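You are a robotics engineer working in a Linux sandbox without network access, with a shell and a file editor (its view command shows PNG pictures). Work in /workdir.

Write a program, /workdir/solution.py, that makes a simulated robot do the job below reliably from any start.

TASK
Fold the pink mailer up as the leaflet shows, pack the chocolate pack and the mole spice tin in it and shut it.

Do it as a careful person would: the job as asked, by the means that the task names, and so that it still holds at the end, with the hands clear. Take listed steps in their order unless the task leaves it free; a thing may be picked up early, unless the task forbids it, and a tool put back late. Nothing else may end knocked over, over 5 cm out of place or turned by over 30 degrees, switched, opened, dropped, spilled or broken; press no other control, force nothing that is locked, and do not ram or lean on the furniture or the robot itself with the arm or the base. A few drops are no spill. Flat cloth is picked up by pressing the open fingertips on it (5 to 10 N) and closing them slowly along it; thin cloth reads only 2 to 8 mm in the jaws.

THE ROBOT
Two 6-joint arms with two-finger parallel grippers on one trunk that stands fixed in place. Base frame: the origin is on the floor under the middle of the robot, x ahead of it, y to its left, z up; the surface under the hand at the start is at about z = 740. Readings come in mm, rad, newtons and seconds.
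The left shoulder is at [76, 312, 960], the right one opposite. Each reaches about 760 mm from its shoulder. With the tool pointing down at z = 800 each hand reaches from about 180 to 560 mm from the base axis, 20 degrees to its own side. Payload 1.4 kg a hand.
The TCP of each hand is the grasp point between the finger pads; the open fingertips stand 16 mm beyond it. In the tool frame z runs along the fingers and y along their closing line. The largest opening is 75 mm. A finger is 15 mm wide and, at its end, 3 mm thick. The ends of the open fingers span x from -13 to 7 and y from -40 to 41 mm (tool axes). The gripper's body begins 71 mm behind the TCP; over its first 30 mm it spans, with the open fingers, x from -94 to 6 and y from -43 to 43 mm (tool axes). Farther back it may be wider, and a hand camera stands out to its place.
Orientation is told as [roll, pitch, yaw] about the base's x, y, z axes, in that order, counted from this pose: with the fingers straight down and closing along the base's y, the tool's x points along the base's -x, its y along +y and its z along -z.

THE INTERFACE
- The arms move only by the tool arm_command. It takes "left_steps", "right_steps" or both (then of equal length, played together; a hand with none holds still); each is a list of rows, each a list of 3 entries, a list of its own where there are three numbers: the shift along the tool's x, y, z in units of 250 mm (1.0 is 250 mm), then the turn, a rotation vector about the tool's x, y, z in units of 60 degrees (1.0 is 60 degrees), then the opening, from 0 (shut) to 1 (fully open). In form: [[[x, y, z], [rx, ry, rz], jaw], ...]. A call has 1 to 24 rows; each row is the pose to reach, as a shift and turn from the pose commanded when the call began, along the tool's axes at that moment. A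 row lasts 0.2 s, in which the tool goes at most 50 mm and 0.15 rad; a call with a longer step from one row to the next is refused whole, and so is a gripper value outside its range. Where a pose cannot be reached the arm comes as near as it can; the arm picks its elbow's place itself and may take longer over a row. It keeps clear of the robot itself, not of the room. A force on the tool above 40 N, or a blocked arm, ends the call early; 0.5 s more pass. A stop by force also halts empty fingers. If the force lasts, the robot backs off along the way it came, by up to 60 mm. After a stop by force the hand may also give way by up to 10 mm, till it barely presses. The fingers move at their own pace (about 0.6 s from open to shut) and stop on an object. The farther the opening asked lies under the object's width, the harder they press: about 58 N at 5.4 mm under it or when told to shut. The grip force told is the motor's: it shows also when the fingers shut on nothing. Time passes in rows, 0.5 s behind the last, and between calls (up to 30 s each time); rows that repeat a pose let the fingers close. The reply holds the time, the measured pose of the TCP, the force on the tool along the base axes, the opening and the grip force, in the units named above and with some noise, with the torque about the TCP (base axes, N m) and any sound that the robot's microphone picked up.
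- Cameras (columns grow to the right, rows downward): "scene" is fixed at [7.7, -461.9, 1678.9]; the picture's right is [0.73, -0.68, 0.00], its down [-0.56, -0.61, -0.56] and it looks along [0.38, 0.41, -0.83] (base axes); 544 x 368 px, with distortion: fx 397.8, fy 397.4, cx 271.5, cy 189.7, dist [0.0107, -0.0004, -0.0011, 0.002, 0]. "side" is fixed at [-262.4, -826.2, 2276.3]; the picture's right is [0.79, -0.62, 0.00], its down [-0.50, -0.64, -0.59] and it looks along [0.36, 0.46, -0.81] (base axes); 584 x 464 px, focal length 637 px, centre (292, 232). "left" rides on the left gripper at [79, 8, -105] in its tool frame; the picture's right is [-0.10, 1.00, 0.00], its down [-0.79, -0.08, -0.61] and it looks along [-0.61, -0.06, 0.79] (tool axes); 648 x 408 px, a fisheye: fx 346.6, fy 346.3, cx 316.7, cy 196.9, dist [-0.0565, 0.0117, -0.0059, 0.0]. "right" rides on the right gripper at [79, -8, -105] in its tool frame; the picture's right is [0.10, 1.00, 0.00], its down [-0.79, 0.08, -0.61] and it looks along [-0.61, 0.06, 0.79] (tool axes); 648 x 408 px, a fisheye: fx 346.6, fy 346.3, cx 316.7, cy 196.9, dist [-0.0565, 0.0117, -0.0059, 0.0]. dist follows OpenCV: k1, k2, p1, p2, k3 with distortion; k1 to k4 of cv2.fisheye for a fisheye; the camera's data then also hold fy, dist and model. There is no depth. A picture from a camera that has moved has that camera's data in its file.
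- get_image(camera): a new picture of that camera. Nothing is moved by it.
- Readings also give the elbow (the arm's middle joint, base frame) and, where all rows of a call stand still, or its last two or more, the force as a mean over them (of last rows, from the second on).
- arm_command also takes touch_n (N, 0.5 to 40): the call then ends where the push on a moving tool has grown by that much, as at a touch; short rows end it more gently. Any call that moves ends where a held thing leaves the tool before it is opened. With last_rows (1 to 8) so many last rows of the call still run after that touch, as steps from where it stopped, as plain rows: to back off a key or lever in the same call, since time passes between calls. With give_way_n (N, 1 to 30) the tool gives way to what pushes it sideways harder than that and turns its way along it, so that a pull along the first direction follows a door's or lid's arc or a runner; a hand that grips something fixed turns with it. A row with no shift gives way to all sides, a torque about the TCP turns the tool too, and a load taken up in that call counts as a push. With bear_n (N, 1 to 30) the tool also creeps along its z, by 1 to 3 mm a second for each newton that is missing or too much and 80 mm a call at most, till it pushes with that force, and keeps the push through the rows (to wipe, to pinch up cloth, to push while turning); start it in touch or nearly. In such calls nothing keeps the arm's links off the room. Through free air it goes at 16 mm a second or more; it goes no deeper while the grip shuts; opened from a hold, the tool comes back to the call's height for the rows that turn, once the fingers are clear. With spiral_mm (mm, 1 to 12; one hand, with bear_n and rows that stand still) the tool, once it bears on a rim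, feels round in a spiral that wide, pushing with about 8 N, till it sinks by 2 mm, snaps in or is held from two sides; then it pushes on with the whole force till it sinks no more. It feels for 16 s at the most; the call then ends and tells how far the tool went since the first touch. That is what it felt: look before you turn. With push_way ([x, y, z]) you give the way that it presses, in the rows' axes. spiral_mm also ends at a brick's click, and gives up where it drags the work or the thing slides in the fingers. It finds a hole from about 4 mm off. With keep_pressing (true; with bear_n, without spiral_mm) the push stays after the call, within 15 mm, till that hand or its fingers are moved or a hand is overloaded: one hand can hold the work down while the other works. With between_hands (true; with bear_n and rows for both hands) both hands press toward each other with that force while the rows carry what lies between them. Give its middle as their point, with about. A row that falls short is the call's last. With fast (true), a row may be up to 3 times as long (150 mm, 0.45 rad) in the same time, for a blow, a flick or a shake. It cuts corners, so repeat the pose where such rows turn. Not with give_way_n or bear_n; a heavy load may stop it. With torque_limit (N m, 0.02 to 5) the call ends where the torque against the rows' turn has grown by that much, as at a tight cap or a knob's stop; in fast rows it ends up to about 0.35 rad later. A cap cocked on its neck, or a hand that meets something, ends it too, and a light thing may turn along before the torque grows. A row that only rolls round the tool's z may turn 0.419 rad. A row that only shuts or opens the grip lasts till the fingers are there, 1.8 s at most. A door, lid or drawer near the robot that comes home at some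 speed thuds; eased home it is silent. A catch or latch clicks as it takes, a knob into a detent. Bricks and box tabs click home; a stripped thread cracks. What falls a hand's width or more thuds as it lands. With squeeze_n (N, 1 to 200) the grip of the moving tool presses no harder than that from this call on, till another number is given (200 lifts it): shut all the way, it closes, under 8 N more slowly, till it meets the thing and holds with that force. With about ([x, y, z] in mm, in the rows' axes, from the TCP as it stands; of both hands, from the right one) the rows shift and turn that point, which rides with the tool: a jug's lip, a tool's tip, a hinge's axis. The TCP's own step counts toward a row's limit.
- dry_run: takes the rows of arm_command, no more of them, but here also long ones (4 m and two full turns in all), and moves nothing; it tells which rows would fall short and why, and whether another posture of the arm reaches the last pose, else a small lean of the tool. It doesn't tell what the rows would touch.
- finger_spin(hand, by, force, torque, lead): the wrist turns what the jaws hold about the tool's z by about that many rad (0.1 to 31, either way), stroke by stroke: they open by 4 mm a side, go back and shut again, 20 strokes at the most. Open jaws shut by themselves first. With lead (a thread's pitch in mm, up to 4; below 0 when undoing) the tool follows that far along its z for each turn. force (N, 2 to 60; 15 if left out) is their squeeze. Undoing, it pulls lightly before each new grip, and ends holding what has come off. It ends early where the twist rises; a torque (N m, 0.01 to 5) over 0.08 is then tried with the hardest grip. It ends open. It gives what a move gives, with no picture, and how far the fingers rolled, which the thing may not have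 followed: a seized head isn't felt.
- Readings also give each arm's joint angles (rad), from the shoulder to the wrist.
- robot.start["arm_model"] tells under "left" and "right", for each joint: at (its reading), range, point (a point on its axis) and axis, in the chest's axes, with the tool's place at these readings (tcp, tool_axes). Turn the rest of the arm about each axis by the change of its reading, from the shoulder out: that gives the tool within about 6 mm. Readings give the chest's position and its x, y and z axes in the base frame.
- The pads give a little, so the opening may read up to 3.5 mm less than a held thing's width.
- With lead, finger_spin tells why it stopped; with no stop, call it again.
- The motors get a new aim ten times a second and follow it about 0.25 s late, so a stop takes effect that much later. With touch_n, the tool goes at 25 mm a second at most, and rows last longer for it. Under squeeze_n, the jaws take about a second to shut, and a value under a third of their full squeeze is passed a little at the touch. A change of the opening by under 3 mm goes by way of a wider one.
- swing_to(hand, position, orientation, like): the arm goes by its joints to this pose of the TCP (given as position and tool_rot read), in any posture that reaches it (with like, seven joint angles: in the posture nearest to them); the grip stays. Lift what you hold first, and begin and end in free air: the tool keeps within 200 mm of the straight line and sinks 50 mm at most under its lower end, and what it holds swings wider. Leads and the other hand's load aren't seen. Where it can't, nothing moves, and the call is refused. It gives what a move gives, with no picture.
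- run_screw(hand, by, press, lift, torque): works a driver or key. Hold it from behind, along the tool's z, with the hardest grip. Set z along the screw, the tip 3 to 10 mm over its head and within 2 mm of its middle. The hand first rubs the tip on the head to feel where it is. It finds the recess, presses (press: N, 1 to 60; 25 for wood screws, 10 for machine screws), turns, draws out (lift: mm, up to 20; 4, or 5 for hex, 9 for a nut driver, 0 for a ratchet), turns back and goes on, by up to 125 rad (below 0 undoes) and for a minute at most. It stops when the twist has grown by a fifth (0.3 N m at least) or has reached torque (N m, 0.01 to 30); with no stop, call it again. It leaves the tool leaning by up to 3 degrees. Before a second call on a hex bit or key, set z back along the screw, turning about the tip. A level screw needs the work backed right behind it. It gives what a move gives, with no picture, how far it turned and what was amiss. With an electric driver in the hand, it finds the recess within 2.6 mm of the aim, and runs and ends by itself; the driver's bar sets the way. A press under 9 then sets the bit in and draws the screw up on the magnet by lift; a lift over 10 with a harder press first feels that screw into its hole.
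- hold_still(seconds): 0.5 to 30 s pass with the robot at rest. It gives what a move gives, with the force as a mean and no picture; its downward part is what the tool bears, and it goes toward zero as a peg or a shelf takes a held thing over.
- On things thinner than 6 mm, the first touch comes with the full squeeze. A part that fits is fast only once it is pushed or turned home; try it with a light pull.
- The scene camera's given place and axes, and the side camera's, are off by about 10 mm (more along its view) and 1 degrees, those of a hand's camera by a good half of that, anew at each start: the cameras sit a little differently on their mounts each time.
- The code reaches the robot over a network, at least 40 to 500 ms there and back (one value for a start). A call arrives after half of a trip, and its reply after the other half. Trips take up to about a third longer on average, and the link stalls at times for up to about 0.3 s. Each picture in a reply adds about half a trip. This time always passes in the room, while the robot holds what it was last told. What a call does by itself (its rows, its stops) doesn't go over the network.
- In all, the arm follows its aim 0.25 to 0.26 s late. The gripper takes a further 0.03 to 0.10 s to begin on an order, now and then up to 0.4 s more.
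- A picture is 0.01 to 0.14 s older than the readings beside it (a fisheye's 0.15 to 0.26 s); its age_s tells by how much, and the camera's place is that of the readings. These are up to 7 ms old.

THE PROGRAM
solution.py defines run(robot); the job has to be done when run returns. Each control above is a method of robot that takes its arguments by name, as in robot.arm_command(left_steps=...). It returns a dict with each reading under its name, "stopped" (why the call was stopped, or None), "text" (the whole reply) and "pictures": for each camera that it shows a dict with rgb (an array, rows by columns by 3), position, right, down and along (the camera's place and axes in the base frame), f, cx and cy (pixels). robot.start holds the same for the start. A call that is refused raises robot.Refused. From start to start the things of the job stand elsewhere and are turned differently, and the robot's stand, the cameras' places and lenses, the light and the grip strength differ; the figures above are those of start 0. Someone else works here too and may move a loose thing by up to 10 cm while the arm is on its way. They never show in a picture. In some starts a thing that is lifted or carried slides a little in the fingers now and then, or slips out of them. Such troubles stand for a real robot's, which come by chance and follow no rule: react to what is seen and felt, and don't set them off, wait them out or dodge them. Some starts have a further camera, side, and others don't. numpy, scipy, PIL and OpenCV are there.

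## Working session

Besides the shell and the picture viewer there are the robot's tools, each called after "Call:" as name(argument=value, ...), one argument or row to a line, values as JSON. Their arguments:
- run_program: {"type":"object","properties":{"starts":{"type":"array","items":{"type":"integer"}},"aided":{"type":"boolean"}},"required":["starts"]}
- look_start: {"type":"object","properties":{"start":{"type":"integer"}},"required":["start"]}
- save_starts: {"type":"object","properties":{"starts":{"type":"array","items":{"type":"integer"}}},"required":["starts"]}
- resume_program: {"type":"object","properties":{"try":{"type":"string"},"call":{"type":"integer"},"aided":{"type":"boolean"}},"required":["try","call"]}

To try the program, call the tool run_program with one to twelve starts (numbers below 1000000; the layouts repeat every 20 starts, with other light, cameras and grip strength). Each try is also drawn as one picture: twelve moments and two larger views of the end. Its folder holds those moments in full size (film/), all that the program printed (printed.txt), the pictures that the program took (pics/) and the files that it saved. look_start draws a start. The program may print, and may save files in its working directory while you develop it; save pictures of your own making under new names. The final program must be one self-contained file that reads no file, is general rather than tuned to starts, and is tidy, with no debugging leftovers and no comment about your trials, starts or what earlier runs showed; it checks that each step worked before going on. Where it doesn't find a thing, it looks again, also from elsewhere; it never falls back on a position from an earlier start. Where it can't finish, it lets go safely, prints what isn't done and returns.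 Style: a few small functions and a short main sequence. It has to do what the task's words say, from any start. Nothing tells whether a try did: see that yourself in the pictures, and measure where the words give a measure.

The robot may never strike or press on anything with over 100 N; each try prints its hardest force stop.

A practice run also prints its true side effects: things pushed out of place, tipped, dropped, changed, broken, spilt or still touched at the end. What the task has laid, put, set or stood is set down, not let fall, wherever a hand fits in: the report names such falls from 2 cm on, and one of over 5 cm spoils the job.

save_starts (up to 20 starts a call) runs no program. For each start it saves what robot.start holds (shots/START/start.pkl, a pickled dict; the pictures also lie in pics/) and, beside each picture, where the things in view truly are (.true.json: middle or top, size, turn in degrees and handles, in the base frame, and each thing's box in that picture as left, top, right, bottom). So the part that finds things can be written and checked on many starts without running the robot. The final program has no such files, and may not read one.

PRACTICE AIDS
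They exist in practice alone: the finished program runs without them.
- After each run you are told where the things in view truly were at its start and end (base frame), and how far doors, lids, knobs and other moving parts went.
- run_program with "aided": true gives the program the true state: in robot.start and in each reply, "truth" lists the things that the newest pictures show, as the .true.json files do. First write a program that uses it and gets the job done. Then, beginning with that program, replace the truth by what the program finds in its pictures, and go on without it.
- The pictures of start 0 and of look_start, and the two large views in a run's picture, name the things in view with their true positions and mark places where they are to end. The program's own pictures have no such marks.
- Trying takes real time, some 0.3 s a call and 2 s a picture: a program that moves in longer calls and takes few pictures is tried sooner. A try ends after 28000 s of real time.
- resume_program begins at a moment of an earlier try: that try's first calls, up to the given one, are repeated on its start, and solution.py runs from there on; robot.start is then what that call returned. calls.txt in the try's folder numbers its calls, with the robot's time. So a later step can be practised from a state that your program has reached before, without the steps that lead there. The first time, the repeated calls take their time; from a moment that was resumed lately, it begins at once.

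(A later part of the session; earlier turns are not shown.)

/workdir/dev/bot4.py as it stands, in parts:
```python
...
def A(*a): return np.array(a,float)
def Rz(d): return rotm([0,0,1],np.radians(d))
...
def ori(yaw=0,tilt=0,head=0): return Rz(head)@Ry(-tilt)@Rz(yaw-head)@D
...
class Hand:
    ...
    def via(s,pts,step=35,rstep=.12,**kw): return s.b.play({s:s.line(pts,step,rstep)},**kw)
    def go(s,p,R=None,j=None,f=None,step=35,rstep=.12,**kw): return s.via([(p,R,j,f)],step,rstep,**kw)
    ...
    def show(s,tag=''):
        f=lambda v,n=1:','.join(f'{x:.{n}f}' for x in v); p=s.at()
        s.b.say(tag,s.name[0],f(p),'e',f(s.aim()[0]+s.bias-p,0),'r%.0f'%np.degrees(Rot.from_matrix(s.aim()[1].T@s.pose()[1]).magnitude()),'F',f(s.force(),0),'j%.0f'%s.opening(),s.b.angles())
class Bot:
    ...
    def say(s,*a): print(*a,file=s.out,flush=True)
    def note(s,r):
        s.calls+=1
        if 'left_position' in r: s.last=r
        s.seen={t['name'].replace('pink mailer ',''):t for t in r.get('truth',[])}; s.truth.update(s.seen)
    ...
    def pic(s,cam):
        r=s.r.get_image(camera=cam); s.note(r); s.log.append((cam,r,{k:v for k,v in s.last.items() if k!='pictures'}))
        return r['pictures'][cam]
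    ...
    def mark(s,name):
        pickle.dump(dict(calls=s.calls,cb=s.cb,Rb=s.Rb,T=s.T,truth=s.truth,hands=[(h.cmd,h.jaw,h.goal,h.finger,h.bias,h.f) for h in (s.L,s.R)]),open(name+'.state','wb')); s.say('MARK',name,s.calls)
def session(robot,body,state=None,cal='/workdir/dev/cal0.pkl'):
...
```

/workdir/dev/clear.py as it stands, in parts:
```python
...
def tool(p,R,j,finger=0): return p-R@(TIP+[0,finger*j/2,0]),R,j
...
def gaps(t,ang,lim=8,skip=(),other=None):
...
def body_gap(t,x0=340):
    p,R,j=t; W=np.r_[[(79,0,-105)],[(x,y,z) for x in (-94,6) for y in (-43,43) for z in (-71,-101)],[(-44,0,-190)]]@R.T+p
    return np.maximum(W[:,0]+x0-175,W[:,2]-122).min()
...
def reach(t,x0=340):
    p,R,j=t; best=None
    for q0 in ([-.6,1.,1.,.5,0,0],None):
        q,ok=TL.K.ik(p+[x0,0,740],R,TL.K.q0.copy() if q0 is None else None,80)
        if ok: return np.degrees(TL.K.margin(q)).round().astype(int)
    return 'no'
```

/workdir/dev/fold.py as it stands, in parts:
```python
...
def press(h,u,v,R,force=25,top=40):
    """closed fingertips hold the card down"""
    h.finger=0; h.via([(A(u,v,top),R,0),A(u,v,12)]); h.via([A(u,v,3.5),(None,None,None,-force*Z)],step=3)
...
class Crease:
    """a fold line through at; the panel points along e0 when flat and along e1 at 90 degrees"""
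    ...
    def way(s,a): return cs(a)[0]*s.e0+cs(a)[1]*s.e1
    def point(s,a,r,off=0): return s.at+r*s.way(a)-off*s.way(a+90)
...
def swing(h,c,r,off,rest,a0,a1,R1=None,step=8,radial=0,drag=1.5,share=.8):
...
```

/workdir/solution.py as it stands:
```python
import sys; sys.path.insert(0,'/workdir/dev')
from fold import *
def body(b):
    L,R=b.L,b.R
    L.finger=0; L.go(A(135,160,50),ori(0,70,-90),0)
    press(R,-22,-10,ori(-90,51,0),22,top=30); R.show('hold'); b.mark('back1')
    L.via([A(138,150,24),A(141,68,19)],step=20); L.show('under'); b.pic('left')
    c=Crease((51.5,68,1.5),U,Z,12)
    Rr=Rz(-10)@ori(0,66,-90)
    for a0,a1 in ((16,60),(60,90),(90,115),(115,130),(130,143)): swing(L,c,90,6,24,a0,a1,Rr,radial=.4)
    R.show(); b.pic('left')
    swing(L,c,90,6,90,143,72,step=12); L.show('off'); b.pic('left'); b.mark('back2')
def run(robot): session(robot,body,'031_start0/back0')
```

```bash
cd /workdir; ls runs/031_start0 runs/032_start0 runs/032_start0/* | head -80; cat runs/031_start0/out.txt; cat runs/032_start0/out.txt; cat runs/031_start0/solution.py; cat dev/cal.py dev/vis.py
```

```text
runs/032_start0/calls.txt
runs/032_start0/film.png
runs/032_start0/log.pkl
runs/032_start0/out.txt
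runs/032_start0/printed.txt
runs/032_start0/solution.py

runs/031_start0:
back0.state
back1.state
back2.state
calls.txt
film
film.png
log.pkl
out.txt
pics
printed.txt
solution.py

runs/032_start0:
calls.txt
film
film.png
log.pkl
out.txt
printed.txt
solution.py

runs/032_start0/film:
00_30s.png
01_30s.png
02_36s.png
03_36s.png
04_44s.png
05_44s.png
06_49s.png
07_49s.png
08_54s.png
09_54s.png
10_55s.png
11_55s.png
in l 94.0,78.1,1.7 e -0,-6,1 r1 F -4,9,4 j75 BW=6 LBE=25 box=0,0,1/-2/t0
a=57 r=39 l 74.1,76.4,32.7 e -1,-1,5 r1 F 8,8,-6 j75 BW=59 LBE=24 LLW=-1 lid=-2
a=13 r=43 l 94.0,76.8,9.2 e -2,-2,3 r1 F -1,-0,-1 j75 BW=25 LBE=18 LLW=-2
out l 99.3,159.9,77.9 e 1,0,2 r0 F 3,2,-2 j75 BW=24 LBE=14
drag r 51.9,7.7,2.9 e 10,-5,1 r3 F -7,4,14 j0 BW=21 LLW=-1 lid=-1 box=40,1,1/-3/t0
frame [381.0, 0.0, 742.0] -3.0
MARK back0 22
hold r -22.4,-9.6,0.2 e 0,-0,3 r1 F -2,0,17 j0 box=0,0,1/-3/t0
MARK back1 25
under l 129.2,67.8,18.2 e -1,-2,-0 r0 F -0,5,3 j0 BW=26 LLW=4 ROW=1 box=0,-3,1/-7/t0
a=51 r=72 l 101.2,65.4,53.7 e 6,1,4 r2 F 5,1,-6 j0 BW=54 FW=1 LLW=9 lid=0 box=1,-5,2/-8/t1
a=81 r=68 l 68.5,67.0,67.8 e 3,-1,11 r1 F 5,4,-7 j0 BW=84 FW=2 LLW=-6 box=2,-6,4/-9/t2
a=107 r=61 l 39.0,69.3,61.4 e -9,-3,16 r5 F 9,3,-4 j0 BW=114 FW=1 LBE=13 LLW=-16 LOW=-4 LWT=3 lid=-1 RFE=1 box=1,-5,3/-8/t1
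a=127 r=57 l 22.3,71.9,50.4 e -11,-6,19 r7 F 6,2,0 j0 BW=128 LBE=1 LLW=-24 LOW=0 LWT=1 ROW=0 box=-1,-6,2/-7/t0
a=137 r=57 l 14.3,71.9,44.4 e -17,-6,14 r8 F 6,5,2 j0 BW=136 LBE=-2 LLW=-28 lid=0 box=-1,-6,1/-7/t0
 r -22.6,-6.0,0.6 e 1,-4,3 r1 F -3,2,16 j0 
a=67 r=69 l 84.0,70.1,62.9 e -2,-4,12 r4 F -6,-0,-2 j0 BW=74 FW=2 LBE=6 LLW=-10 lid=2 RBE=-1 box=-1,-6,3/-7/t2
off l 84.0,70.1,62.9 e -2,-4,12 r4 F -6,-0,-2 j0 
MARK back2 35
RuntimeError('unreachable left [135. 160.  50.] [-70.   0.   0.] [-0.05  1.66  0.2   1.55  0.34 -0.31]') ['body:5', 'go:46', 'via:45', 'play:75']
import sys; sys.path.insert(0,'/workdir/dev')
from fold import *
def body(b):
    L,R=b.L,b.R
    Rs=Rz(10)@ori(0,68,-90); d=Rz(10)@-V; p=A(94,72,3.2)
    L.via([(p-70*d+5*Z,Rs,75)],step=6); L.settle(p-67*d+.3*Z,tol=(2,2,.5)); L.via([p-23*d],step=8); L.go(p,step=4); L.show('in')
    c=Crease((51.5,75,1.5),U,Z,13)
    swing(L,c,42,2,0,5,62,step=4)
    swing(L,c,42,2,28,62,18)
    L.via([(L.aim()[0]-75*d+15*Z,None,None,O),A(100,160,40),A(100,160,80)],step=20); L.show('out')
    p=R.aim()[0]; R.via([(p,None,None,-8*Z),(p+[62,-2,0],None,None,A(5,0,-8))],step=8); R.show('drag')
    lift(R,30); b.true_frame(); b.mark('back0')
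    L.finger=0; L.go(A(115,160,50),Rz(10)@ori(0,70,-90),0)
    press(R,-22,-10,ori(-90,51,0),20,top=30); R.show('hold'); b.mark('back1')
    L.via([A(115,150,22),A(128,66,18)],step=20); L.show('under'); b.pic('left')
    c=Crease((51.5,66,1.5),U,Z,12)
    for a0,a1 in ((16,50),(50,80),(80,110),(110,125),(125,138)): swing(L,c,79,6,27,a0,a1,radial=.5)
    R.show(); b.pic('scene')
    swing(L,c,79,6,90,138,72,step=12); L.show('off'); b.pic('left'); b.mark('back2')
def run(robot): session(robot,body,'028_start0/ear')
from vis import *
from bot import seedq
SEG=[((-113.8,14),(-113.8,82)),((-111.6,89),(-110.3,103)),((-106.9,112.6),(-97.8,128.3)),((-94,131.9),(-60,131.9)),
 ((-52.8,135),(-52.8,149)),((-48.4,162),(-45.6,216)),((-43,218.5),(-14,218.5)),((14,218.5),(43,218.5)),((45.8,216),(48.6,162)),((53,149),(53,135)),
 ((60,132.1),(94,132.1)),((98.7,128.6),(107.7,112.9)),((129.3,107),(141,118)),((143,119.8),(155,128.4)),((161,130.9),(186,130.9)),((189.9,127.5),(205.2,84.4)),((219,72.5),(248,72.5)),((271.3,48),(271.3,3))]
OP,ON,_=outline_pts(SEG)
ZS=np.r_[np.arange(12,-11,-2.),np.arange(-18,-49,-3.)]
TH=np.where(ZS>-13,2.27+(12-ZS)*.166,8.68+(-18-ZS)*.404); SL=np.where(ZS>-13,.165,.384)
def finger_pts(op):
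    P=[];N=[]
    for s in (1,-1):
        for z,t,sl in zip(ZS,TH,SL):
            P.append([7,s*(op/2+t),z]); N.append([0,s*np.cos(sl),np.sin(sl)])
        for k in range(4): P.append([7,s*(op/2+.8),15]); N.append([0,0,1])
    return np.array(P),np.array(N)
def fit_mount(shots,R0,c0):
    R,c=R0,c0
    for rad in (22,12,5,4):
        obs=[]
        for p,op in shots:
            img=-cv2.GaussianBlur(p['rgb'][...,0].astype(np.float32),(0,0),.6)
            P,N=finger_pts(op); T=np.cross(N,[1,0,0])
            uv=proj_c(p,(P-c)@R); t=proj_c(p,(P+T-c)@R)-uv; n=t[:,::-1]*[1,-1]; n/=np.linalg.norm(n,axis=1,keepdims=True)
            n*=np.sign(((proj_c(p,(P+N-c)@R)-uv)*n).sum(1))[:,None]
            off,st=edge_search(img,uv,n,rad); obs.append((P,uv+n*off[:,None],n,st>20))
        def un(x): return Rot.from_rotvec(np.radians(x[:3])).as_matrix()@R0,c0+x[3:]
        def res(x):
            R2,c2=un(x)
            return np.concatenate([(((proj_c(p,(P-c2)@R2)-tg)*n).sum(1))[ok] for P,tg,n,ok in obs])
        s=max(.5,rad/8)
        def rob(x):
            e=res(x); return np.r_[np.sign(e)*s*np.sqrt(np.log1p((e/s)**2)),x*[1,3,1,.05,.05,.05]]
        r=least_squares(rob,np.zeros(6) if rad==22 else r.x); R,c=un(r.x)
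    return R,c,np.median(np.abs(res(r.x)))
SAG=np.radians([0,.05,0,.75,.6,0])
class True_:
    """maps read poses to true ones"""
    def __init__(s,K,mount): s.K=K; s.nom=mount; s.mount=mount; s.x=np.zeros(18); s.data=[]
    def sag(s,q):
        p,R,Pp,A,F=s.K.fk(q,True)
        ms=np.array([1.5,1,.45,.4,.7]); C=np.array([(Pp[1]+Pp[2])/2,(Pp[2]+Pp[3])/2,Pp[4],Pp[5],p-R[:,2]*110-R[:,0]*44])
        t=np.zeros(6)
        for j in range(1,6):
            m=(ms[j-1:,None]*(C[j-1:]-Pp[j])).sum(0); t[j]=9.81e-3*(-m[1]*A[j][0]+m[0]*A[j][1])
        return SAG*t
    def true(s,q,x=None,sag=None):
        x=s.x if x is None else x
        p,R=s.K.fk(q+np.radians(x[:6])+(s.sag(q) if sag is None else sag))
        B=Rot.from_rotvec(np.radians(x[6:9])).as_matrix(); o=np.array([320,0,743.])
        return B@(p+R@x[15:18]-o)+o+x[9:12],B@R@Rot.from_rotvec(np.radians(x[12:15])).as_matrix()
    def read(s,p,R,q):
        x=s.x; B=Rot.from_rotvec(np.radians(x[6:9])).as_matrix(); o=np.array([320,0,743.])
        R=B.T@R@Rot.from_rotvec(np.radians(x[12:15])).as_matrix().T; p=B.T@(p-o-x[9:12])+o-R@x[15:18]
        q,ok=s.K.ik(p,R,q+np.radians(x[:6])); q=q-np.radians(x[:6]); q=q-s.sag(q)
        return (*s.K.fk(q),q,ok)
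    def q_of(s,pic,q):
        R=camR(pic)@s.nom[0].T; return s.K.ik(np.array(pic['position'])-R@s.nom[1],R,q)[0]
    def cam(s,q):
        p,R=s.true(q); return R@s.mount[0],p+R@s.mount[1]
    def add(s,q,Rc,c,w=1):
        s.data.append((q,s.sag(q),Rc,c,w))
    def fit(s):
        def res(x):
            o=[]
            for q,sg,Rc,c,w in s.data:
                p,R=s.true(q,x,sg); Rt=Rc@s.mount[0].T
                o+=[w*(p-(c-Rt@s.mount[1])),w*2*np.degrees(Rot.from_matrix(R@Rt.T).as_rotvec())]
            return np.r_[np.concatenate(o),x*np.repeat([.3,.25,.35,.06,.5,.2],3)]
        r=least_squares(res,s.x); s.x=r.x
        return r.fun[:-18].reshape(-1,6)
def nominal_mount(S,h):
    p=S['pictures'][h]; pt,Rt=np.array(S[h+'_position']),Rof(S[h+'_tool_rot'])
    return Rt.T@camR(p),Rt.T@(p['position']-pt)
from kin import *
from scipy.ndimage import map_coordinates
from scipy.optimize import least_squares
# straight outline pieces, left half (v>0); pink lies to the right-hand side when walking from a to b with u up, v left
SEG=[((-113.5,14),(-113.5,84)),((-111,88),(-109,110)),((-108,113),(-98,128)),((-94,130),(-60,130)),
 ((-51.5,134),(-51.5,149)),((-48,161),(-45,217)),((-43,219.5),(-14,219.5)),((14,219.5),(43,219.5)),((45,217),(48,161)),((51.5,149),(51.5,134)),
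 ((60,130),(94,130)),((98,128),(108,113)),((128,104),(154,128)),((160,130),(185,130)),((189,127),(204,84)),((218,73),(248,73)),((270,52),(270,0))]
def outline_pts(seg=SEG,step=6):
    P=[];T=[];I=[]
    for k,(a,b) in enumerate(seg):
        a=np.array(a,float);b=np.array(b,float); L=np.linalg.norm(b-a); n=max(2,int(L/step)+1)
        for s in (1,-1):
            for t in np.linspace(0,1,n):
                P.append((a+(b-a)*t)*[1,s]); d=(b-a)/L; T.append(np.array([-d[1],d[0]])*[1,s]); I.append(k)
    return np.array(P),np.array(T),np.array(I)   # point, outward normal
def pinkness(rgb):
    f=rgb.astype(np.float32); return f[...,0]-f[...,1]
def edge_search(img,uv,n,rad,mask=None):
    s=np.arange(-rad-3,rad+3.01,.5); X=uv[:,None]+n[:,None]*s[None,:,None]
    v=map_coordinates(img,[X[...,1],X[...,0]],order=1,cval=np.nan)
    g=v[:,:-4]-v[:,4:]; sc=s[2:-2]; g=g[:,2:-2]; sc=sc[2:-2]
    bad=np.isnan(g).any(1); g=np.nan_to_num(g)
    if mask is not None: bad|=(map_coordinates(mask,[X[...,1],X[...,0]],order=0,cval=1)>0).any(1)
    k=np.clip(g.argmax(1),1,len(sc)-2); i=np.arange(len(k))
    a,b,c=g[i,k-1],g[i,k],g[i,k+1]
    off=sc[k]+.5*np.clip(.5*(a-c)/np.minimum(a-2*b+c,-1e-6),-1,1)
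    return off,np.where(bad,0,b)
def darkmask(rgb):
    m=(cv2.GaussianBlur(rgb.max(2),(0,0),1)<85).astype(np.uint8)
    return cv2.dilate(cv2.morphologyEx(m,cv2.MORPH_OPEN,np.ones((7,7))),np.ones((5,5)))
def fitcam(p,R,c,P,N,rads=(25,12,6,3,3),z=0):
    # R,c: camera axes / position in blank frame
    img=cv2.GaussianBlur(pinkness(p['rgb']),(0,0),.7); mask=darkmask(p['rgb'])
    X=np.c_[P,np.full(len(P),z)]; XN=np.c_[P+N,X[:,2]]; XT=np.c_[P+N[:,::-1]*[1,-1],X[:,2]]
    for rad in rads:
        uv=proj_c(p,(X-c)@R); t=proj_c(p,(XT-c)@R)-uv; n=t[:,::-1]*[1,-1]; n/=np.linalg.norm(n,axis=1,keepdims=True)
        n*=np.sign(((proj_c(p,(XN-c)@R)-uv)*n).sum(1))[:,None]
        off,st=edge_search(img,uv,n,rad,mask); ok=st>18
        tgt=uv+n*off[:,None]
        def res(x):
            R2=Rot.from_rotvec(x[:3]/200).as_matrix()@R
            return np.r_[((proj_c(p,(X[ok]-c-x[3:])@R2)-tgt[ok])*n[ok]).sum(1),x*.01]
        r=least_squares(res,np.zeros(6),loss='cauchy',f_scale=max(.5,rad/6))
        R=Rot.from_rotvec(r.x[:3]/200).as_matrix()@R; c=c+r.x[3:]
    # residual in mm on the plane
    d=ray_c(p,tgt)@R.T; Q=c+d*((z-c[2])/d[:,2])[:,None]
    return R,c,ok,((Q[:,:2]-P)*N).sum(1),np.median(np.abs(r.fun[:-6]))
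```

View /workdir/start0/pics/000_scene.png

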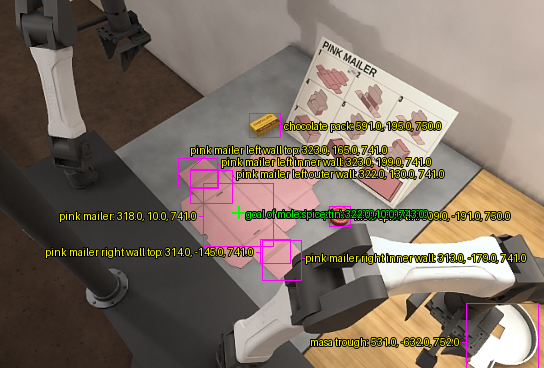

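```bash
cd /workdir/dev; cat > t.py <<'E'
from clear import *
from fold import Crease
c=Crease((51.5,68,1.5),U,Z,12)
hold=tool(A(-22,-10,3),ori(-90,51,0),0)
for a,r,hd,ln in ((18,100,-80,70),(30,100,-82,70),(45,100,-85,72),(60,98,-90,72),(75,95,-95,72),(90,90,-98,70),(110,85,-100,68),(130,80,-100,66),(143,80,-100,66)):
    R=Rz(hd+90)@ori(0,ln,-90); t=tool(c.point(a,r,6),R,0)
    print(a,r,hd,reach(t,381),gaps(t,dict(BW=max(a-5,21),lid=10*(a>30),LBE=14),other=hold))
E
python3 t.py
```

```text
18 100 -80 [154  51  79  82  24  77] fing+/LLW:-9 fing-/LLW:-7 tip-/LLW:-2 tip+/LLW:-1 tip-/lid:1 tip+/lid:4
30 100 -82 [154  54  79  88  23  81] fing+/LLW:-8 tip+/LLW:-3 tip+/lid:-2 tip-/lid:-1 tip-/LLW:-1 fing-/LLW:1
45 100 -85 [154  57  81  83  19  85] fing-/LLW:-10 fing+/LLW:-9 tip-/LLW:-2 tip+/LLW:-2 tip-/lid:-1 tip+/lid:-1 rack/LLW:7
60 98 -90 [155  59  78  68  17  97] fing-/LLW:-11 fing+/LLW:-7 tip-/LLW:-3 tip+/LLW:-2 tip+/lid:-2 tip-/lid:-1 rack/LLW:4
75 95 -95 [156  59  75  52  16 109] fing-/LLW:-4 tip-/LLW:-2 tip+/lid:-2 tip-/lid:-1 tip+/LLW:-1 fing+/LLW:-1 rack/LLW:2
90 90 -98 [157  61  78  46  18 116] tip+/lid:-1 tip-/lid:-1 tip-/LLW:-1 tip+/LLW:-1 fing+/LLW:2 fing-/LLW:2
110 85 -100 [158  65  86  48  20 117] tip+/lid:-1 tip+/LLW:-1 tip-/lid:-0 tip-/LLW:1 fing+/LLW:4 fing-/LLW:5
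130 80 -100 [159  68  78  57  22 116] tip+/lid:-1 tip-/lid:-1 tip+/LLW:-0 tip-/LLW:1 fing+/LLW:5 fing-/LLW:7
143 80 -100 [159  68  74  62  22 116] tip+/lid:-1 tip-/lid:-0 tip+/LLW:0 tip-/LLW:2 fing+/LLW:6 tip+/BW:6 fing-/LLW:7 tip-/BW:8
```

```bash
cd /workdir; cat > solution.py <<'E'
import sys; sys.path.insert(0,'/workdir/dev')
from fold import *
def rod(hd,ln): return Rz(hd+90)@ori(0,ln,-90)
def body(b):
    L,R=b.L,b.R
    L.finger=0; L.go(A(128,160,50),rod(-78,70),0)
    press(R,-22,-10,ori(-90,51,0),24,top=30); R.show('hold'); b.mark('back1')
    L.via([A(135,150,19),A(149,68,19)],step=20); L.show('under'); b.pic('left')
    c=Crease((51.5,68,1.5),U,Z,12)
    a0=14
    for a1,r,hd,ln in ((45,100,-85,72),(75,97,-95,72),(100,92,-99,70),(125,88,-100,68),(145,85,-100,66)):
        swing(L,c,r,6,24,a0,a1,rod(hd,ln),radial=.3); a0=a1
    R.show(); b.pic('scene')
    swing(L,c,88,6,90,145,72,rod(-95,70),step=12); L.show('off'); b.pic('left'); b.mark('back2')
def run(robot): session(robot,body,'031_start0/back0')
E
```

```text
(no output)
```

Call:
resume_program(
  try="031_start0",
  call=22,
  aided=true,
)

```text
start 0: the program ran to its end; ended at 77 s after 13 calls; force stops 0; side effects: gift box is still touched; gift box left dust is still touched; picture: runs/033_start0/film.png
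truly, at the start (base frame, mm): pink mailer middle [318.0, 10.0, 741.0], turned -92.0 degrees; chocolate pack middle [591.0, 195.0, 750.0], turned -7.0 degrees; pink mailer inside top [322.0, 10.0, 743.0], turned -92.0 degrees; mole spice tin middle [509.0, -191.0, 750.0], turned -144.0 degrees; masa trough middle [531.0, -632.0, 752.0], turned -82.0 degrees; pink mailer left inner wall middle [323.0, 199.0, 741.0], turned to -0.0 degrees (shut 90.0, open 0.0); pink mailer right inner wall middle [313.0, -179.0, 741.0], turned to -0.0 degrees (shut 90.0, open 0.0); crank grip middle [705.0, -535.0, 767.0], turned -90.0 degrees; pink mailer left wall top middle [323.0, 165.0, 741.0], turned to -0.0 degrees (shut 90.0, open 0.0); pink mailer right wall top middle [314.0, -145.0, 741.0], turned to -0.0 degrees (shut 90.0, open 0.0); pink mailer left outer wall middle [322.0, 130.0, 741.0], turned to -0.0 degrees (shut 90.0, open 0.0)
truly, at the end (base frame, mm): pink mailer middle [382.0, -6.0, 741.0], turned -99.0 degrees; chocolate pack middle [604.0, 139.0, 750.0], turned 10.0 degrees; pink mailer inside top [386.0, -7.0, 743.0], turned -99.0 degrees; mole spice tin middle [509.0, -191.0, 750.0], turned -144.0 degrees; pink mailer left lid wing middle [469.0, 81.0, 852.0], turned to 9.6 degrees (shut 90.0, open 0.0); pink mailer front wall middle [300.0, 7.0, 742.0], turned to 0.5 degrees (shut 90.0, open 0.0); pink mailer left back ear middle [457.0, 91.0, 771.0], turned to -1.6 degrees (shut 90.0, open 0.0); pink mailer back wall middle [440.0, -15.0, 772.0], turned to 76.5 degrees (shut 90.0, open 0.0); pink mailer lid middle [458.0, -18.0, 852.0], turned to 1.3 degrees (shut 90.0, open 0.0); pink mailer left front ear middle [318.0, 113.0, 742.0], turned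 to 0.3 degrees (shut 90.0, open 0.0); pink mailer left outer wall middle [401.0, 113.0, 742.0], turned to 0.0 degrees (shut 90.0, open 0.0); pink mailer left wall top middle [406.0, 147.0, 742.0], turned to 0.9 degrees (shut 90.0, open 0.0); pink mailer right front ear middle [284.0, -99.0, 742.0], turned to 1.2 degrees (shut 90.0, open 0.0); pink mailer right outer wall middle [363.0, -125.0, 742.0], turned to 0.1 degrees (shut 90.0, open 0.0); pink mailer tuck flap middle [474.0, -21.0, 927.0], turned to -0.0 degrees (shut 90.0, open 0.0); pink mailer left inner wall middle [411.0, 180.0, 742.0], turned to -0.0 degrees (shut 90.0, open 0.0)
truly, parts that move: pink mailer left inner wall turns from 90 (shut) to 0 (open) degrees: -0 at the start, -0 to -0 on the way, -0 at the end; pink mailer right inner wall turns from 90 (shut) to 0 (open) degrees: -0 at the start, -0 to -0 on the way, -0 at the end; pink mailer left wall top turns from 90 (shut) to 0 (open) degrees: -0 at the start, -0 to 1.6 on the way, 0.9 at the end; pink mailer right wall top turns from 90 (shut) to 0 (open) degrees: -0 at the start, -0 to -0 on the way, 0 at the end; pink mailer left outer wall turns from 90 (shut) to 0 (open) degrees: -0 at the start, -1.6 to 0.1 on the way, 0 at the end; pink mailer back wall turns from 90 (shut) to 0 (open) degrees: 21.1 at the start, 21.1 to 141.9 on the way, 76.5 at the end; pink mailer front wall turns from 90 (shut) to 0 (open) degrees: 0.1 at the start, 0.1 to 0.5 on the way, 0.5 at the end; pink mailer left back ear turns from 90 (shut) to 0 (open) degrees: 13.8 at the start, -15.5 to 13.8 on the way, -1.6 at the end
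```

```bash
cd /workdir; d=$(ls -d runs/* | tail -1); echo $d; cat $d/out.txt
```

```text
runs/033_start0
hold r -22.7,-9.3,-0.6 e 1,-1,4 r1 F -3,-1,20 j0 BW=21 LBE=14 LLW=-1 box=0,0,1/-3/t0
MARK back1 25
under l 150.1,70.3,18.5 e -1,-2,0 r1 F 0,5,1 j0 BW=28 LLW=5 ROW=1 box=0,-3,1/-6/t0
a=44 r=95 l 123.7,67.7,62.7 e 3,0,5 r1 F 5,2,-6 j0 BW=47 LLW=22 lid=1 ROW=0 box=2,-6,1/-10/t0
a=75 r=92 l 81.2,67.7,88.7 e 1,0,5 r2 F 6,2,-1 j0 BW=79 LLW=14 lid=3
a=102 r=88 l 38.7,66.0,88.5 e 3,2,5 r0 F 9,2,-1 j0 BW=106 LBE=13 LLW=11 LOW=-2 LWT=2 lid=6 box=2,-6,2/-10/t0
a=131 r=82 l 2.1,69.2,67.2 e 4,-1,10 r2 F 6,1,-2 j0 BW=133 LBE=0 LLW=10 LOW=0 LWT=1 lid=5 RFE=1 box=1,-6,1/-9/t0
a=142 r=81 l -7.9,68.5,56.3 e -7,-1,-1 r2 F 9,8,8 j0 BW=141 LBE=-12 lid=1
 r -20.4,-6.6,-0.1 e -2,-3,4 r2 F -1,-0,16 j0 
a=71 r=87 l 85.4,68.8,82.1 e -1,-1,1 r1 F -3,-1,1 j0 BW=76 LBE=-2
off l 85.4,68.8,82.1 e -1,-1,1 r1 F -3,-1,1 j0 
MARK back2 35
```

```bash
cd /workdir; cat > solution.py <<'E'
import sys; sys.path.insert(0,'/workdir/dev')
from fold import *
def rod(hd,ln): return Rz(hd+90)@ori(0,ln,-90)
def body(b):
    L,R=b.L,b.R
    L.go(A(110,75,85),rod(-92,70),0,O); L.show('a')
    L.go(A(115,160,110),rod(-80,70),0,O); L.show('b')
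    b.note(b.r.hold_still(seconds=5)); L.show('c'); b.pic('left');b.pic('side')
def run(robot): session(robot,body,'033_start0/back2')
E
```

```text
(no output)
```

Call:
resume_program(
  try="033_start0",
  call=35,
  aided=true,
)

```text
start 0: the program ran to its end; ended at 87 s after 5 calls; force stops 0; side effects: gift box is still touched; picture: runs/034_start0/film.png
truly, at the start (base frame, mm): pink mailer middle [318.0, 10.0, 741.0], turned -92.0 degrees; chocolate pack middle [591.0, 195.0, 750.0], turned -7.0 degrees; pink mailer inside top [322.0, 10.0, 743.0], turned -92.0 degrees; mole spice tin middle [509.0, -191.0, 750.0], turned -144.0 degrees; masa trough middle [531.0, -632.0, 752.0], turned -82.0 degrees; pink mailer left inner wall middle [323.0, 199.0, 741.0], turned to -0.0 degrees (shut 90.0, open 0.0); pink mailer right inner wall middle [313.0, -179.0, 741.0], turned to -0.0 degrees (shut 90.0, open 0.0); crank grip middle [705.0, -535.0, 767.0], turned -90.0 degrees; pink mailer left wall top middle [323.0, 165.0, 741.0], turned to -0.0 degrees (shut 90.0, open 0.0); pink mailer right wall top middle [314.0, -145.0, 741.0], turned to -0.0 degrees (shut 90.0, open 0.0); pink mailer left outer wall middle [322.0, 130.0, 741.0], turned to -0.0 degrees (shut 90.0, open 0.0)
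truly, at the end (base frame, mm): pink mailer middle [382.0, -6.0, 741.0], turned -99.0 degrees; chocolate pack middle [604.0, 139.0, 750.0], turned 10.0 degrees; pink mailer inside top [386.0, -7.0, 743.0], turned -99.0 degrees; mole spice tin middle [509.0, -191.0, 750.0], turned -144.0 degrees; pink mailer front wall middle [300.0, 7.0, 742.0], turned to 0.5 degrees (shut 90.0, open 0.0); pink mailer left lid wing middle [475.0, 80.0, 851.0], turned to 9.6 degrees (shut 90.0, open 0.0); pink mailer back wall middle [441.0, -15.0, 772.0], turned to 73.6 degrees (shut 90.0, open 0.0); pink mailer left front ear middle [318.0, 113.0, 742.0], turned to 0.3 degrees (shut 90.0, open 0.0); pink mailer left outer wall middle [401.0, 113.0, 742.0], turned to 0.0 degrees (shut 90.0, open 0.0); pink mailer left back ear middle [458.0, 91.0, 770.0], turned to -1.6 degrees (shut 90.0, open 0.0); pink mailer right front ear middle [284.0, -99.0, 742.0], turned to 1.2 degrees (shut 90.0, open 0.0); pink mailer right outer wall middle [363.0, -125.0, 742.0], turned to 0.1 degrees (shut 90.0, open 0.0); pink mailer left wall top middle [406.0, 147.0, 742.0], turned to 0.9 degrees (shut 90.0, open 0.0); pink mailer left inner wall middle [411.0, 180.0, 742.0], turned to -0.0 degrees (shut 90.0, open 0.0); pink mailer lid middle [463.0, -19.0, 850.0], turned to 1.3 degrees (shut 90.0, open 0.0); pink mailer right back ear middle [424.0, -122.0, 770.0], turned to -0.8 degrees (shut 90.0, open 0.0)
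truly, parts that move: pink mailer left inner wall turns from 90 (shut) to 0 (open) degrees: -0 at the start, -0 to -0 on the way, -0 at the end; pink mailer right inner wall turns from 90 (shut) to 0 (open) degrees: -0 at the start, -0 to -0 on the way, -0 at the end; pink mailer left wall top turns from 90 (shut) to 0 (open) degrees: -0 at the start, -0 to 1.6 on the way, 0.9 at the end; pink mailer right wall top turns from 90 (shut) to 0 (open) degrees: -0 at the start, -0 to -0 on the way, 0 at the end; pink mailer left outer wall turns from 90 (shut) to 0 (open) degrees: -0 at the start, -1.6 to 0.1 on the way, 0 at the end; pink mailer back wall turns from 90 (shut) to 0 (open) degrees: 21.1 at the start, 21.1 to 141.9 on the way, 73.6 at the end; pink mailer front wall turns from 90 (shut) to 0 (open) degrees: 0.1 at the start, 0.1 to 0.5 on the way, 0.5 at the end; pink mailer left back ear turns from 90 (shut) to 0 (open) degrees: 13.8 at the start, -15.5 to 13.8 on the way, -1.6 at the end
```

```bash
cd /workdir; d=$(ls -d runs/* | tail -1); echo $d; cat $d/out.txt; ls $d/pics
```

```text
runs/034_start0
a l 108.1,75.2,84.2 e 2,-0,1 r1 F 4,0,-1 j0 BW=74 LBE=-2 LLW=10 LWT=1 lid=1 RBE=-1 RFE=1 box=1,-6,1/-9/t0
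b l 113.5,160.4,109.9 e 1,-0,0 r0 F 6,4,-3 j0 
c l 113.7,160.3,109.9 e 1,-0,0 r0 F 2,0,-1 j0 
052_left.json
052_left.png
057_left.json
057_left.png
058_side.json
058_side.png
```

```bash
cd /workdir; cat > solution.py <<'E'
import sys; sys.path.insert(0,'/workdir/dev')
from fold import *
def rod(hd,ln): return Rz(hd+90)@ori(0,ln,-90)
def body(b):
    L,R=b.L,b.R
    c=Crease((51.5,68,1.5),U,Z,12)
    for top,dw in ((125,0),(125,25),(143,0),(143,25)):
        swing(L,c,85,6,72,72,top,rod(-100,66),radial=.3)
        if dw: b.note(b.r.hold_still(seconds=dw)); L.show('held')
        swing(L,c,88,6,130,top,62,rod(-95,70),step=12); b.note(b.r.hold_still(seconds=1)); L.show('off')
def run(robot): session(robot,body,'033_start0/back2')
E
```

```text
(no output)
```

Call:
resume_program(
  try="033_start0",
  call=35,
  aided=true,
)

```text
start 0: the program ran to its end; ended at 157 s after 14 calls; force stops 0; side effects: gift box is still touched; picture: runs/035_start0/film.png
truly, at the start (base frame, mm): pink mailer middle [318.0, 10.0, 741.0], turned -92.0 degrees; chocolate pack middle [591.0, 195.0, 750.0], turned -7.0 degrees; pink mailer inside top [322.0, 10.0, 743.0], turned -92.0 degrees; mole spice tin middle [509.0, -191.0, 750.0], turned -144.0 degrees; masa trough middle [531.0, -632.0, 752.0], turned -82.0 degrees; pink mailer left inner wall middle [323.0, 199.0, 741.0], turned to -0.0 degrees (shut 90.0, open 0.0); pink mailer right inner wall middle [313.0, -179.0, 741.0], turned to -0.0 degrees (shut 90.0, open 0.0); crank grip middle [705.0, -535.0, 767.0], turned -90.0 degrees; pink mailer left wall top middle [323.0, 165.0, 741.0], turned to -0.0 degrees (shut 90.0, open 0.0); pink mailer right wall top middle [314.0, -145.0,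 741.0], turned to -0.0 degrees (shut 90.0, open 0.0); pink mailer left outer wall middle [322.0, 130.0, 741.0], turned to -0.0 degrees (shut 90.0, open 0.0)
truly, at the end (base frame, mm): pink mailer middle [381.0, -7.0, 741.0], turned -99.0 degrees; chocolate pack middle [604.0, 139.0, 750.0], turned 10.0 degrees; pink mailer inside top [385.0, -7.0, 743.0], turned -99.0 degrees; mole spice tin middle [509.0, -191.0, 750.0], turned -144.0 degrees; pink mailer left lid wing middle [454.0, 83.0, 854.0], turned to 9.6 degrees (shut 90.0, open 0.0); pink mailer front wall middle [299.0, 6.0, 742.0], turned to 0.4 degrees (shut 90.0, open 0.0); pink mailer left back ear middle [452.0, 91.0, 771.0], turned to -1.6 degrees (shut 90.0, open 0.0); pink mailer back wall middle [435.0, -15.0, 773.0], turned to 83.5 degrees (shut 90.0, open 0.0); pink mailer left front ear middle [316.0, 112.0, 742.0], turned to 0.3 degrees (shut 90.0, open 0.0); pink mailer lid middle [443.0, -16.0, 854.0], turned to 1.4 degrees (shut 90.0, open 0.0); pink mailer left outer wall middle [399.0, 112.0, 742.0], turned to 0.0 degrees (shut 90.0, open 0.0); pink mailer right front ear middle [284.0, -101.0, 742.0], turned to 1.1 degrees (shut 90.0, open 0.0); pink mailer left wall top middle [404.0, 146.0, 742.0], turned to 0.8 degrees (shut 90.0, open 0.0); pink mailer right outer wall middle [363.0, -125.0, 742.0], turned to 0.1 degrees (shut 90.0, open 0.0); pink mailer left inner wall middle [409.0, 180.0, 742.0], turned to -0.0 degrees (shut 90.0, open 0.0); pink mailer right back ear middle [419.0, -121.0, 771.0], turned to -0.7 degrees (shut 90.0, open 0.0)
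truly, parts that move: pink mailer left inner wall turns from 90 (shut) to 0 (open) degrees: -0 at the start, -0 to -0 on the way, -0 at the end; pink mailer right inner wall turns from 90 (shut) to 0 (open) degrees: -0 at the start, -0 to -0 on the way, -0 at the end; pink mailer left wall top turns from 90 (shut) to 0 (open) degrees: -0 at the start, -0 to 0.9 on the way, 0.8 at the end; pink mailer right wall top turns from 90 (shut) to 0 (open) degrees: -0 at the start, -0 to -0 on the way, -0 at the end; pink mailer left outer wall turns from 90 (shut) to 0 (open) degrees: -0 at the start, -0 to -0 on the way, 0 at the end; pink mailer left lid wing turns from 90 (shut) to 0 (open) degrees: 9.6 at the start, 9.6 to 10.2 on the way, 9.6 at the end; pink mailer front wall turns from 90 (shut) to 0 (open) degrees: 0.5 at the start, 0.4 to 0.5 on the way, 0.4 at the end; pink mailer left back ear turns from 90 (shut) to 0 (open) degrees: -1.6 at the start, -16.3 to -1.6 on the way, -1.6 at the end
```

```bash
cd /workdir; d=$(ls -d runs/* | tail -1); echo $d; cat $d/out.txt; ls $d/pics
```

```text
runs/035_start0
a=133 r=79 l 2.3,69.5,63.7 e 5,-1,11 r2 F -2,-2,2 j0 BW=135 LBE=-2 LLW=10 LWT=1 lid=3 RFE=1 box=1,-6,1/-9/t0
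a=62 r=88 l 98.1,68.9,75.9 e 0,-1,1 r1 F -6,-2,1 j0 BW=74 lid=1
off l 98.4,69.1,75.7 e -0,-1,1 r1 F -5,-1,2 j0 
a=132 r=81 l 1.5,70.5,65.4 e 6,-2,9 r2 F 6,1,-1 j0 BW=135 lid=2
held l 1.1,70.4,65.3 e 7,-2,9 r2 F 2,0,0 j0 
a=61 r=88 l 99.4,69.0,75.5 e -1,-1,1 r1 F -5,-1,3 j0 BW=74 lid=1
off l 99.5,69.1,75.5 e -1,-1,1 r1 F -3,-1,1 j0 
a=141 r=80 l -7.1,68.8,56.0 e -6,-1,1 r2 F 9,4,7 j0 BW=141 LBE=-12
a=60 r=87 l 99.6,68.9,74.1 e -2,-1,2 r1 F -7,-3,3 j0 BW=77 LBE=-2
off l 99.8,69.0,74.4 e -2,-1,2 r1 F -6,-2,2 j0 
a=141 r=80 l -7.4,68.5,56.0 e -5,-0,1 r2 F 8,6,8 j0 BW=141 LBE=-12
held l -8.5,68.6,55.6 e -4,-1,2 r2 F 5,4,6 j0 BW=142 LBE=-16 lid=0 box=0,-7,1/-9/t0
a=61 r=87 l 99.4,70.0,74.0 e -1,-2,2 r1 F -7,-2,2 j0 BW=84 LBE=-2 lid=1 RBE=-1
off l 99.6,70.1,74.1 e -1,-2,2 r1 F -5,-1,2 j0 
053_left.json
053_left.png
```

View /workdir/runs/034_start0/pics/058_side.png

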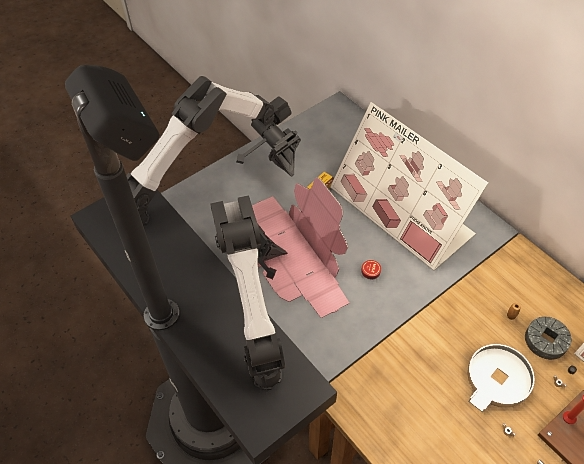

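```bash
cd /workdir
cat > solution.py <<'E'
import sys; sys.path.insert(0,'/workdir/dev')
from fold import *
def rod(hd,ln): return Rz(hd+90)@ori(0,ln,-90)
def body(b):
    L,R=b.L,b.R
    c=Crease((51.5,68,1.5),U,Z,12)
    def st(): return {k:b.seen[k]['now'] for k in ('back wall','lid','tuck flap','left back ear') if k in b.seen}
    for top,dw,ex in ((131,10,0),(143,0,0),(143,3,0),(143,10,0),(143,25,0),(143,25,0),(143,3,8)):
        swing(L,c,85,6,72,72,top,rod(-100,66),radial=.3,step=12)
        if ex: L.go(None,None,None,L.f+ex*c.way(230))
        if dw: b.note(b.r.hold_still(seconds=dw))
        b.say('   TOP',top,dw,ex,st())
        swing(L,c,88,6,130,top,66,rod(-95,70),step=16); b.note(b.r.hold_still(seconds=1)); b.say('   REST',st())
def run(robot): session(robot,body,'033_start0/back2')
E
```

```text
(no output)
```

Call:
resume_program(
  try="033_start0",
  call=35,
  aided=true,
)

```text
start 0: the program ran to its end; ended at 199 s after 27 calls; force stops 0; side effects: gift box is still touched; gift box lid is still touched; gift box left dust is still touched; picture: runs/036_start0/film.png
truly, at the start (base frame, mm): pink mailer middle [318.0, 10.0, 741.0], turned -92.0 degrees; chocolate pack middle [591.0, 195.0, 750.0], turned -7.0 degrees; pink mailer inside top [322.0, 10.0, 743.0], turned -92.0 degrees; mole spice tin middle [509.0, -191.0, 750.0], turned -144.0 degrees; masa trough middle [531.0, -632.0, 752.0], turned -82.0 degrees; pink mailer left inner wall middle [323.0, 199.0, 741.0], turned to -0.0 degrees (shut 90.0, open 0.0); pink mailer right inner wall middle [313.0, -179.0, 741.0], turned to -0.0 degrees (shut 90.0, open 0.0); crank grip middle [705.0, -535.0, 767.0], turned -90.0 degrees; pink mailer left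 wall top middle [323.0, 165.0, 741.0], turned to -0.0 degrees (shut 90.0, open 0.0); pink mailer right wall top middle [314.0, -145.0, 741.0], turned to -0.0 degrees (shut 90.0, open 0.0); pink mailer left outer wall middle [322.0, 130.0, 741.0], turned to -0.0 degrees (shut 90.0, open 0.0)
truly, at the end (base frame, mm): pink mailer middle [380.0, -7.0, 741.0], turned -98.0 degrees; chocolate pack middle [604.0, 139.0, 750.0], turned 10.0 degrees; pink mailer inside top [384.0, -8.0, 743.0], turned -98.0 degrees; mole spice tin middle [509.0, -191.0, 750.0], turned -144.0 degrees; pink mailer left lid wing middle [354.0, 97.0, 807.0], turned to 10.3 degrees (shut 90.0, open 0.0); pink mailer front wall middle [299.0, 5.0, 742.0], turned to 0.4 degrees (shut 90.0, open 0.0); pink mailer left back ear middle [427.0, 93.0, 766.0], turned to -21.5 degrees (shut 90.0, open 0.0); pink mailer lid middle [343.0, -2.0, 810.0], turned to -4.1 degrees (shut 90.0, open 0.0); pink mailer back wall middle [406.0, -11.0, 760.0], turned to 144.2 degrees (shut 90.0, open 0.0); pink mailer left outer wall middle [397.0, 112.0, 742.0], turned to 0.1 degrees (shut 90.0, open 0.0); pink mailer left wall top middle [402.0, 146.0, 742.0], turned to 0.8 degrees (shut 90.0, open 0.0); pink mailer left front ear middle [315.0, 111.0, 742.0], turned to 0.3 degrees (shut 90.0, open 0.0); pink mailer left inner wall middle [407.0, 180.0, 742.0], turned to -0.0 degrees (shut 90.0, open 0.0); pink mailer tuck flap middle [284.0, 7.0, 860.0], turned to 0.0 degrees (shut 90.0, open 0.0); pink mailer right lid wing middle [329.0, -101.0, 810.0], turned to 0.0 degrees (shut 90.0, open 0.0); pink mailer right front ear middle [284.0, -102.0, 742.0], turned to 1.1 degrees (shut 90.0, open 0.0)
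truly, parts that move: pink mailer left inner wall turns from 90 (shut) to 0 (open) degrees: -0 at the start, -0 to -0 on the way, -0 at the end; pink mailer right inner wall turns from 90 (shut) to 0 (open) degrees: -0 at the start, -0 to -0 on the way, -0 at the end; pink mailer left wall top turns from 90 (shut) to 0 (open) degrees: -0 at the start, -0 to 0.9 on the way, 0.8 at the end; pink mailer right wall top turns from 90 (shut) to 0 (open) degrees: -0 at the start, -0 to -0 on the way, -0 at the end; pink mailer left outer wall turns from 90 (shut) to 0 (open) degrees: -0 at the start, -0 to 0.1 on the way, 0.1 at the end; pink mailer left lid wing turns from 90 (shut) to 0 (open) degrees: 9.6 at the start, 9.6 to 10.3 on the way, 10.3 at the end; pink mailer front wall turns from 90 (shut) to 0 (open) degrees: 0.5 at the start, 0.4 to 0.5 on the way, 0.4 at the end; pink mailer left back ear turns from 90 (shut) to 0 (open) degrees: -1.6 at the start, -21.5 to -1.4 on the way, -21.5 at the end
```

```bash
cd /workdir; d=$(ls -d runs/* | tail -1); echo $d; grep -E 'TOP|REST|Err' $d/out.txt
```

```text
runs/036_start0
   TOP 131 10 0 {'back wall': 138.0, 'lid': 6.5, 'tuck flap': -0.0, 'left back ear': -7.5}
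   REST {'back wall': 78.3, 'lid': 1.3, 'tuck flap': -0.0, 'left back ear': -1.8}
   TOP 143 0 0 {'back wall': 140.9, 'lid': 1.5, 'tuck flap': -0.0, 'left back ear': -11.6}
   REST {'back wall': 79.6, 'lid': 1.4, 'tuck flap': -0.0, 'left back ear': -1.5}
   TOP 143 3 0 {'back wall': 141.6, 'lid': 0.4, 'tuck flap': -0.0, 'left back ear': -15.2}
   REST {'back wall': 82.3, 'lid': 1.4, 'tuck flap': -0.0, 'left back ear': -1.5}
   TOP 143 10 0 {'back wall': 141.7, 'lid': 0.2, 'tuck flap': -0.0, 'left back ear': -15.6}
   REST {'back wall': 83.1, 'lid': 1.4, 'tuck flap': -0.0, 'left back ear': -1.5}
   TOP 143 25 0 {'back wall': 141.9, 'lid': -0.0, 'tuck flap': 0.0, 'left back ear': -16.1}
   REST {'back wall': 83.4, 'lid': 1.4, 'tuck flap': 0.0, 'left back ear': -1.5}
   TOP 143 25 0 {'back wall': 141.4, 'lid': 0.8, 'tuck flap': 0.0, 'left back ear': -14.8}
   REST {'back wall': 83.4, 'lid': 1.4, 'tuck flap': 0.0, 'left back ear': -1.4}
   TOP 143 3 8 {'back wall': 144.1, 'lid': -4.1, 'tuck flap': 0.0, 'left back ear': -21.4}
```

```bash
cd /workdir/dev
cat > t.py <<'E'
from clear import *
from fold import Crease,trailing
def rod(hd,ln): return Rz(hd+90)@ori(0,ln,-90)
c=Crease((-51.5,72,1.5),-U,Z,12)
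X0=440
for hp,hR in (((18,-10,3),ori(-90,35,-90)),((20,-10,3),Rz(8)@ori(-90,35,-90))):
    hold=tool(A(*hp),hR,0); print('hold',reach(hold,X0),gaps(hold,dict(BW=84,FW=147)))
for a,r,hd,ln,j in ((2,45,-55,68,75),(20,48,-55,68,75),(45,50,-55,68,60),(70,50,-55,65,40),(90,50,-55,60,30),(110,50,-55,55,20),(130,50,-55,50,10),(147,50,-55,50,0)):
    R=rod(hd,ln); f=-np.sign(R[:,1]@-V); t=tool(c.point(a,r,2+6*np.sin(np.radians(a))),R,j,f)
    print(a,r,hd,reach(t,X0),'body %.0f'%body_gap(t,X0),gaps(t,dict(BW=84,FW=a+3,LFE=12*(a<120)),other=hold,lim=12))
E
python3 t.py
```

```text
hold [142  66  82  64  59  65] rack/lid:-4 rail/lid:-3 tip-/base:-1 rack/BW:-1 tip+/base:-0 fing-/FW:4 rail/flap:6 cam/LFE:7 rail/BW:7
hold [141  68  86  70  62  74] rack/lid:-3 rail/lid:-2 tip+/base:-1 rack/BW:0 tip-/base:1 fing-/FW:3 cam/LFE:5 rail/flap:6 rail/BW:7
2 45 -55 [155  67  22   0  54  44] body 49 fing+/LFE:-6 tip+/LFE:-3 tip+/FW:-2 fing+/table:6 fing+/FW:8
20 48 -55 [155  71  20   3  54  44] body 48 fing+/LFE:-3 tip+/LFE:-1 tip+/FW:-0 fing+/FW:10
45 50 -55 [156  75  20   7  53  44] body 53 tip+/LFE:-0 tip+/FW:0 fing+/LFE:1
70 50 -55 [157  81  23  20  53  47] body 68 tip+/FW:0 tip+/LFE:1 fing+/LFE:5
90 50 -55 [157  86  28  36  55  50] body 87 tip+/FW:0 tip+/LFE:1 fing+/LFE:10 tip-/FW:10
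110 50 -55 [157  87  34  49  57  53] body 107 tip+/FW:1 tip+/LFE:2 tip-/FW:6
130 50 -55 [157  86  41  59  59  56] body 127 tip+/FW:1 tip+/LFE:3 tip-/FW:3 tip-/LFE:10
147 50 -55 [158  82  44  58  58  57] body 137 tip+/FW:1 tip-/FW:2 tip+/LFE:3 tip-/LFE:4
```

```bash
cd /workdir/dev; cat > t.py <<'E'
from clear import *
from fold import Crease,trailing
def rod(hd,ln): return Rz(hd+90)@ori(0,ln,-90)
c=Crease((-51.5,72,1.5),-U,Z,12)
for X0 in (420,450):
  for hd in (-55,-62,-70):
    for p in (A(-96,72,3),A(-96,140,3)):
        R=rod(hd,66); f=-np.sign(R[:,1]@-V); t=tool(p,R,75,f)
        print(X0,hd,p,reach(t,X0),'body %.0f'%body_gap(t,X0),gaps(t,dict(BW=84,FW=5,LFE=12),lim=5))
E
python3 t.py
```

```text
420 -55 [-96.  72.   3.] [153  69  17   0  56  44] body 32 fing+/LFE:-7 tip+/LFE:-3 tip+/FW:-2
420 -55 [-96. 140.   3.] [150  71  15   8  41  56] body 32 
420 -62 [-96.  72.   3.] [156  71  21  10  48  50] body 37 fing+/LFE:-7 tip+/LFE:-2 tip+/FW:-2
420 -62 [-96. 140.   3.] [149  75  20  22  35  64] body 37 
420 -70 [-96.  72.   3.] [158  74  26  23  40  58] body 45 fing+/LFE:-7 tip+/LFE:-2 tip+/FW:-2
420 -70 [-96. 140.   3.] [148  78  26  41  29  76] body 45 
450 -55 [-96.  72.   3.] [156  71  24   9  54  45] body 62 fing+/LFE:-7 tip+/LFE:-3 tip+/FW:-2
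450 -55 [-96. 140.   3.] [150  73  21  16  41  56] body 62 
450 -62 [-96.  72.   3.] [158  72  28  18  46  51] body 67 fing+/LFE:-7 tip+/LFE:-2 tip+/FW:-2
450 -62 [-96. 140.   3.] [149  75  26  29  35  65] body 67 
450 -70 [-96.  72.   3.] [159  74  33  30  38  60] body 75 fing+/LFE:-7 tip+/LFE:-2 tip+/FW:-2
450 -70 [-96. 140.   3.] [148  77  33  47  29  76] body 75 
```

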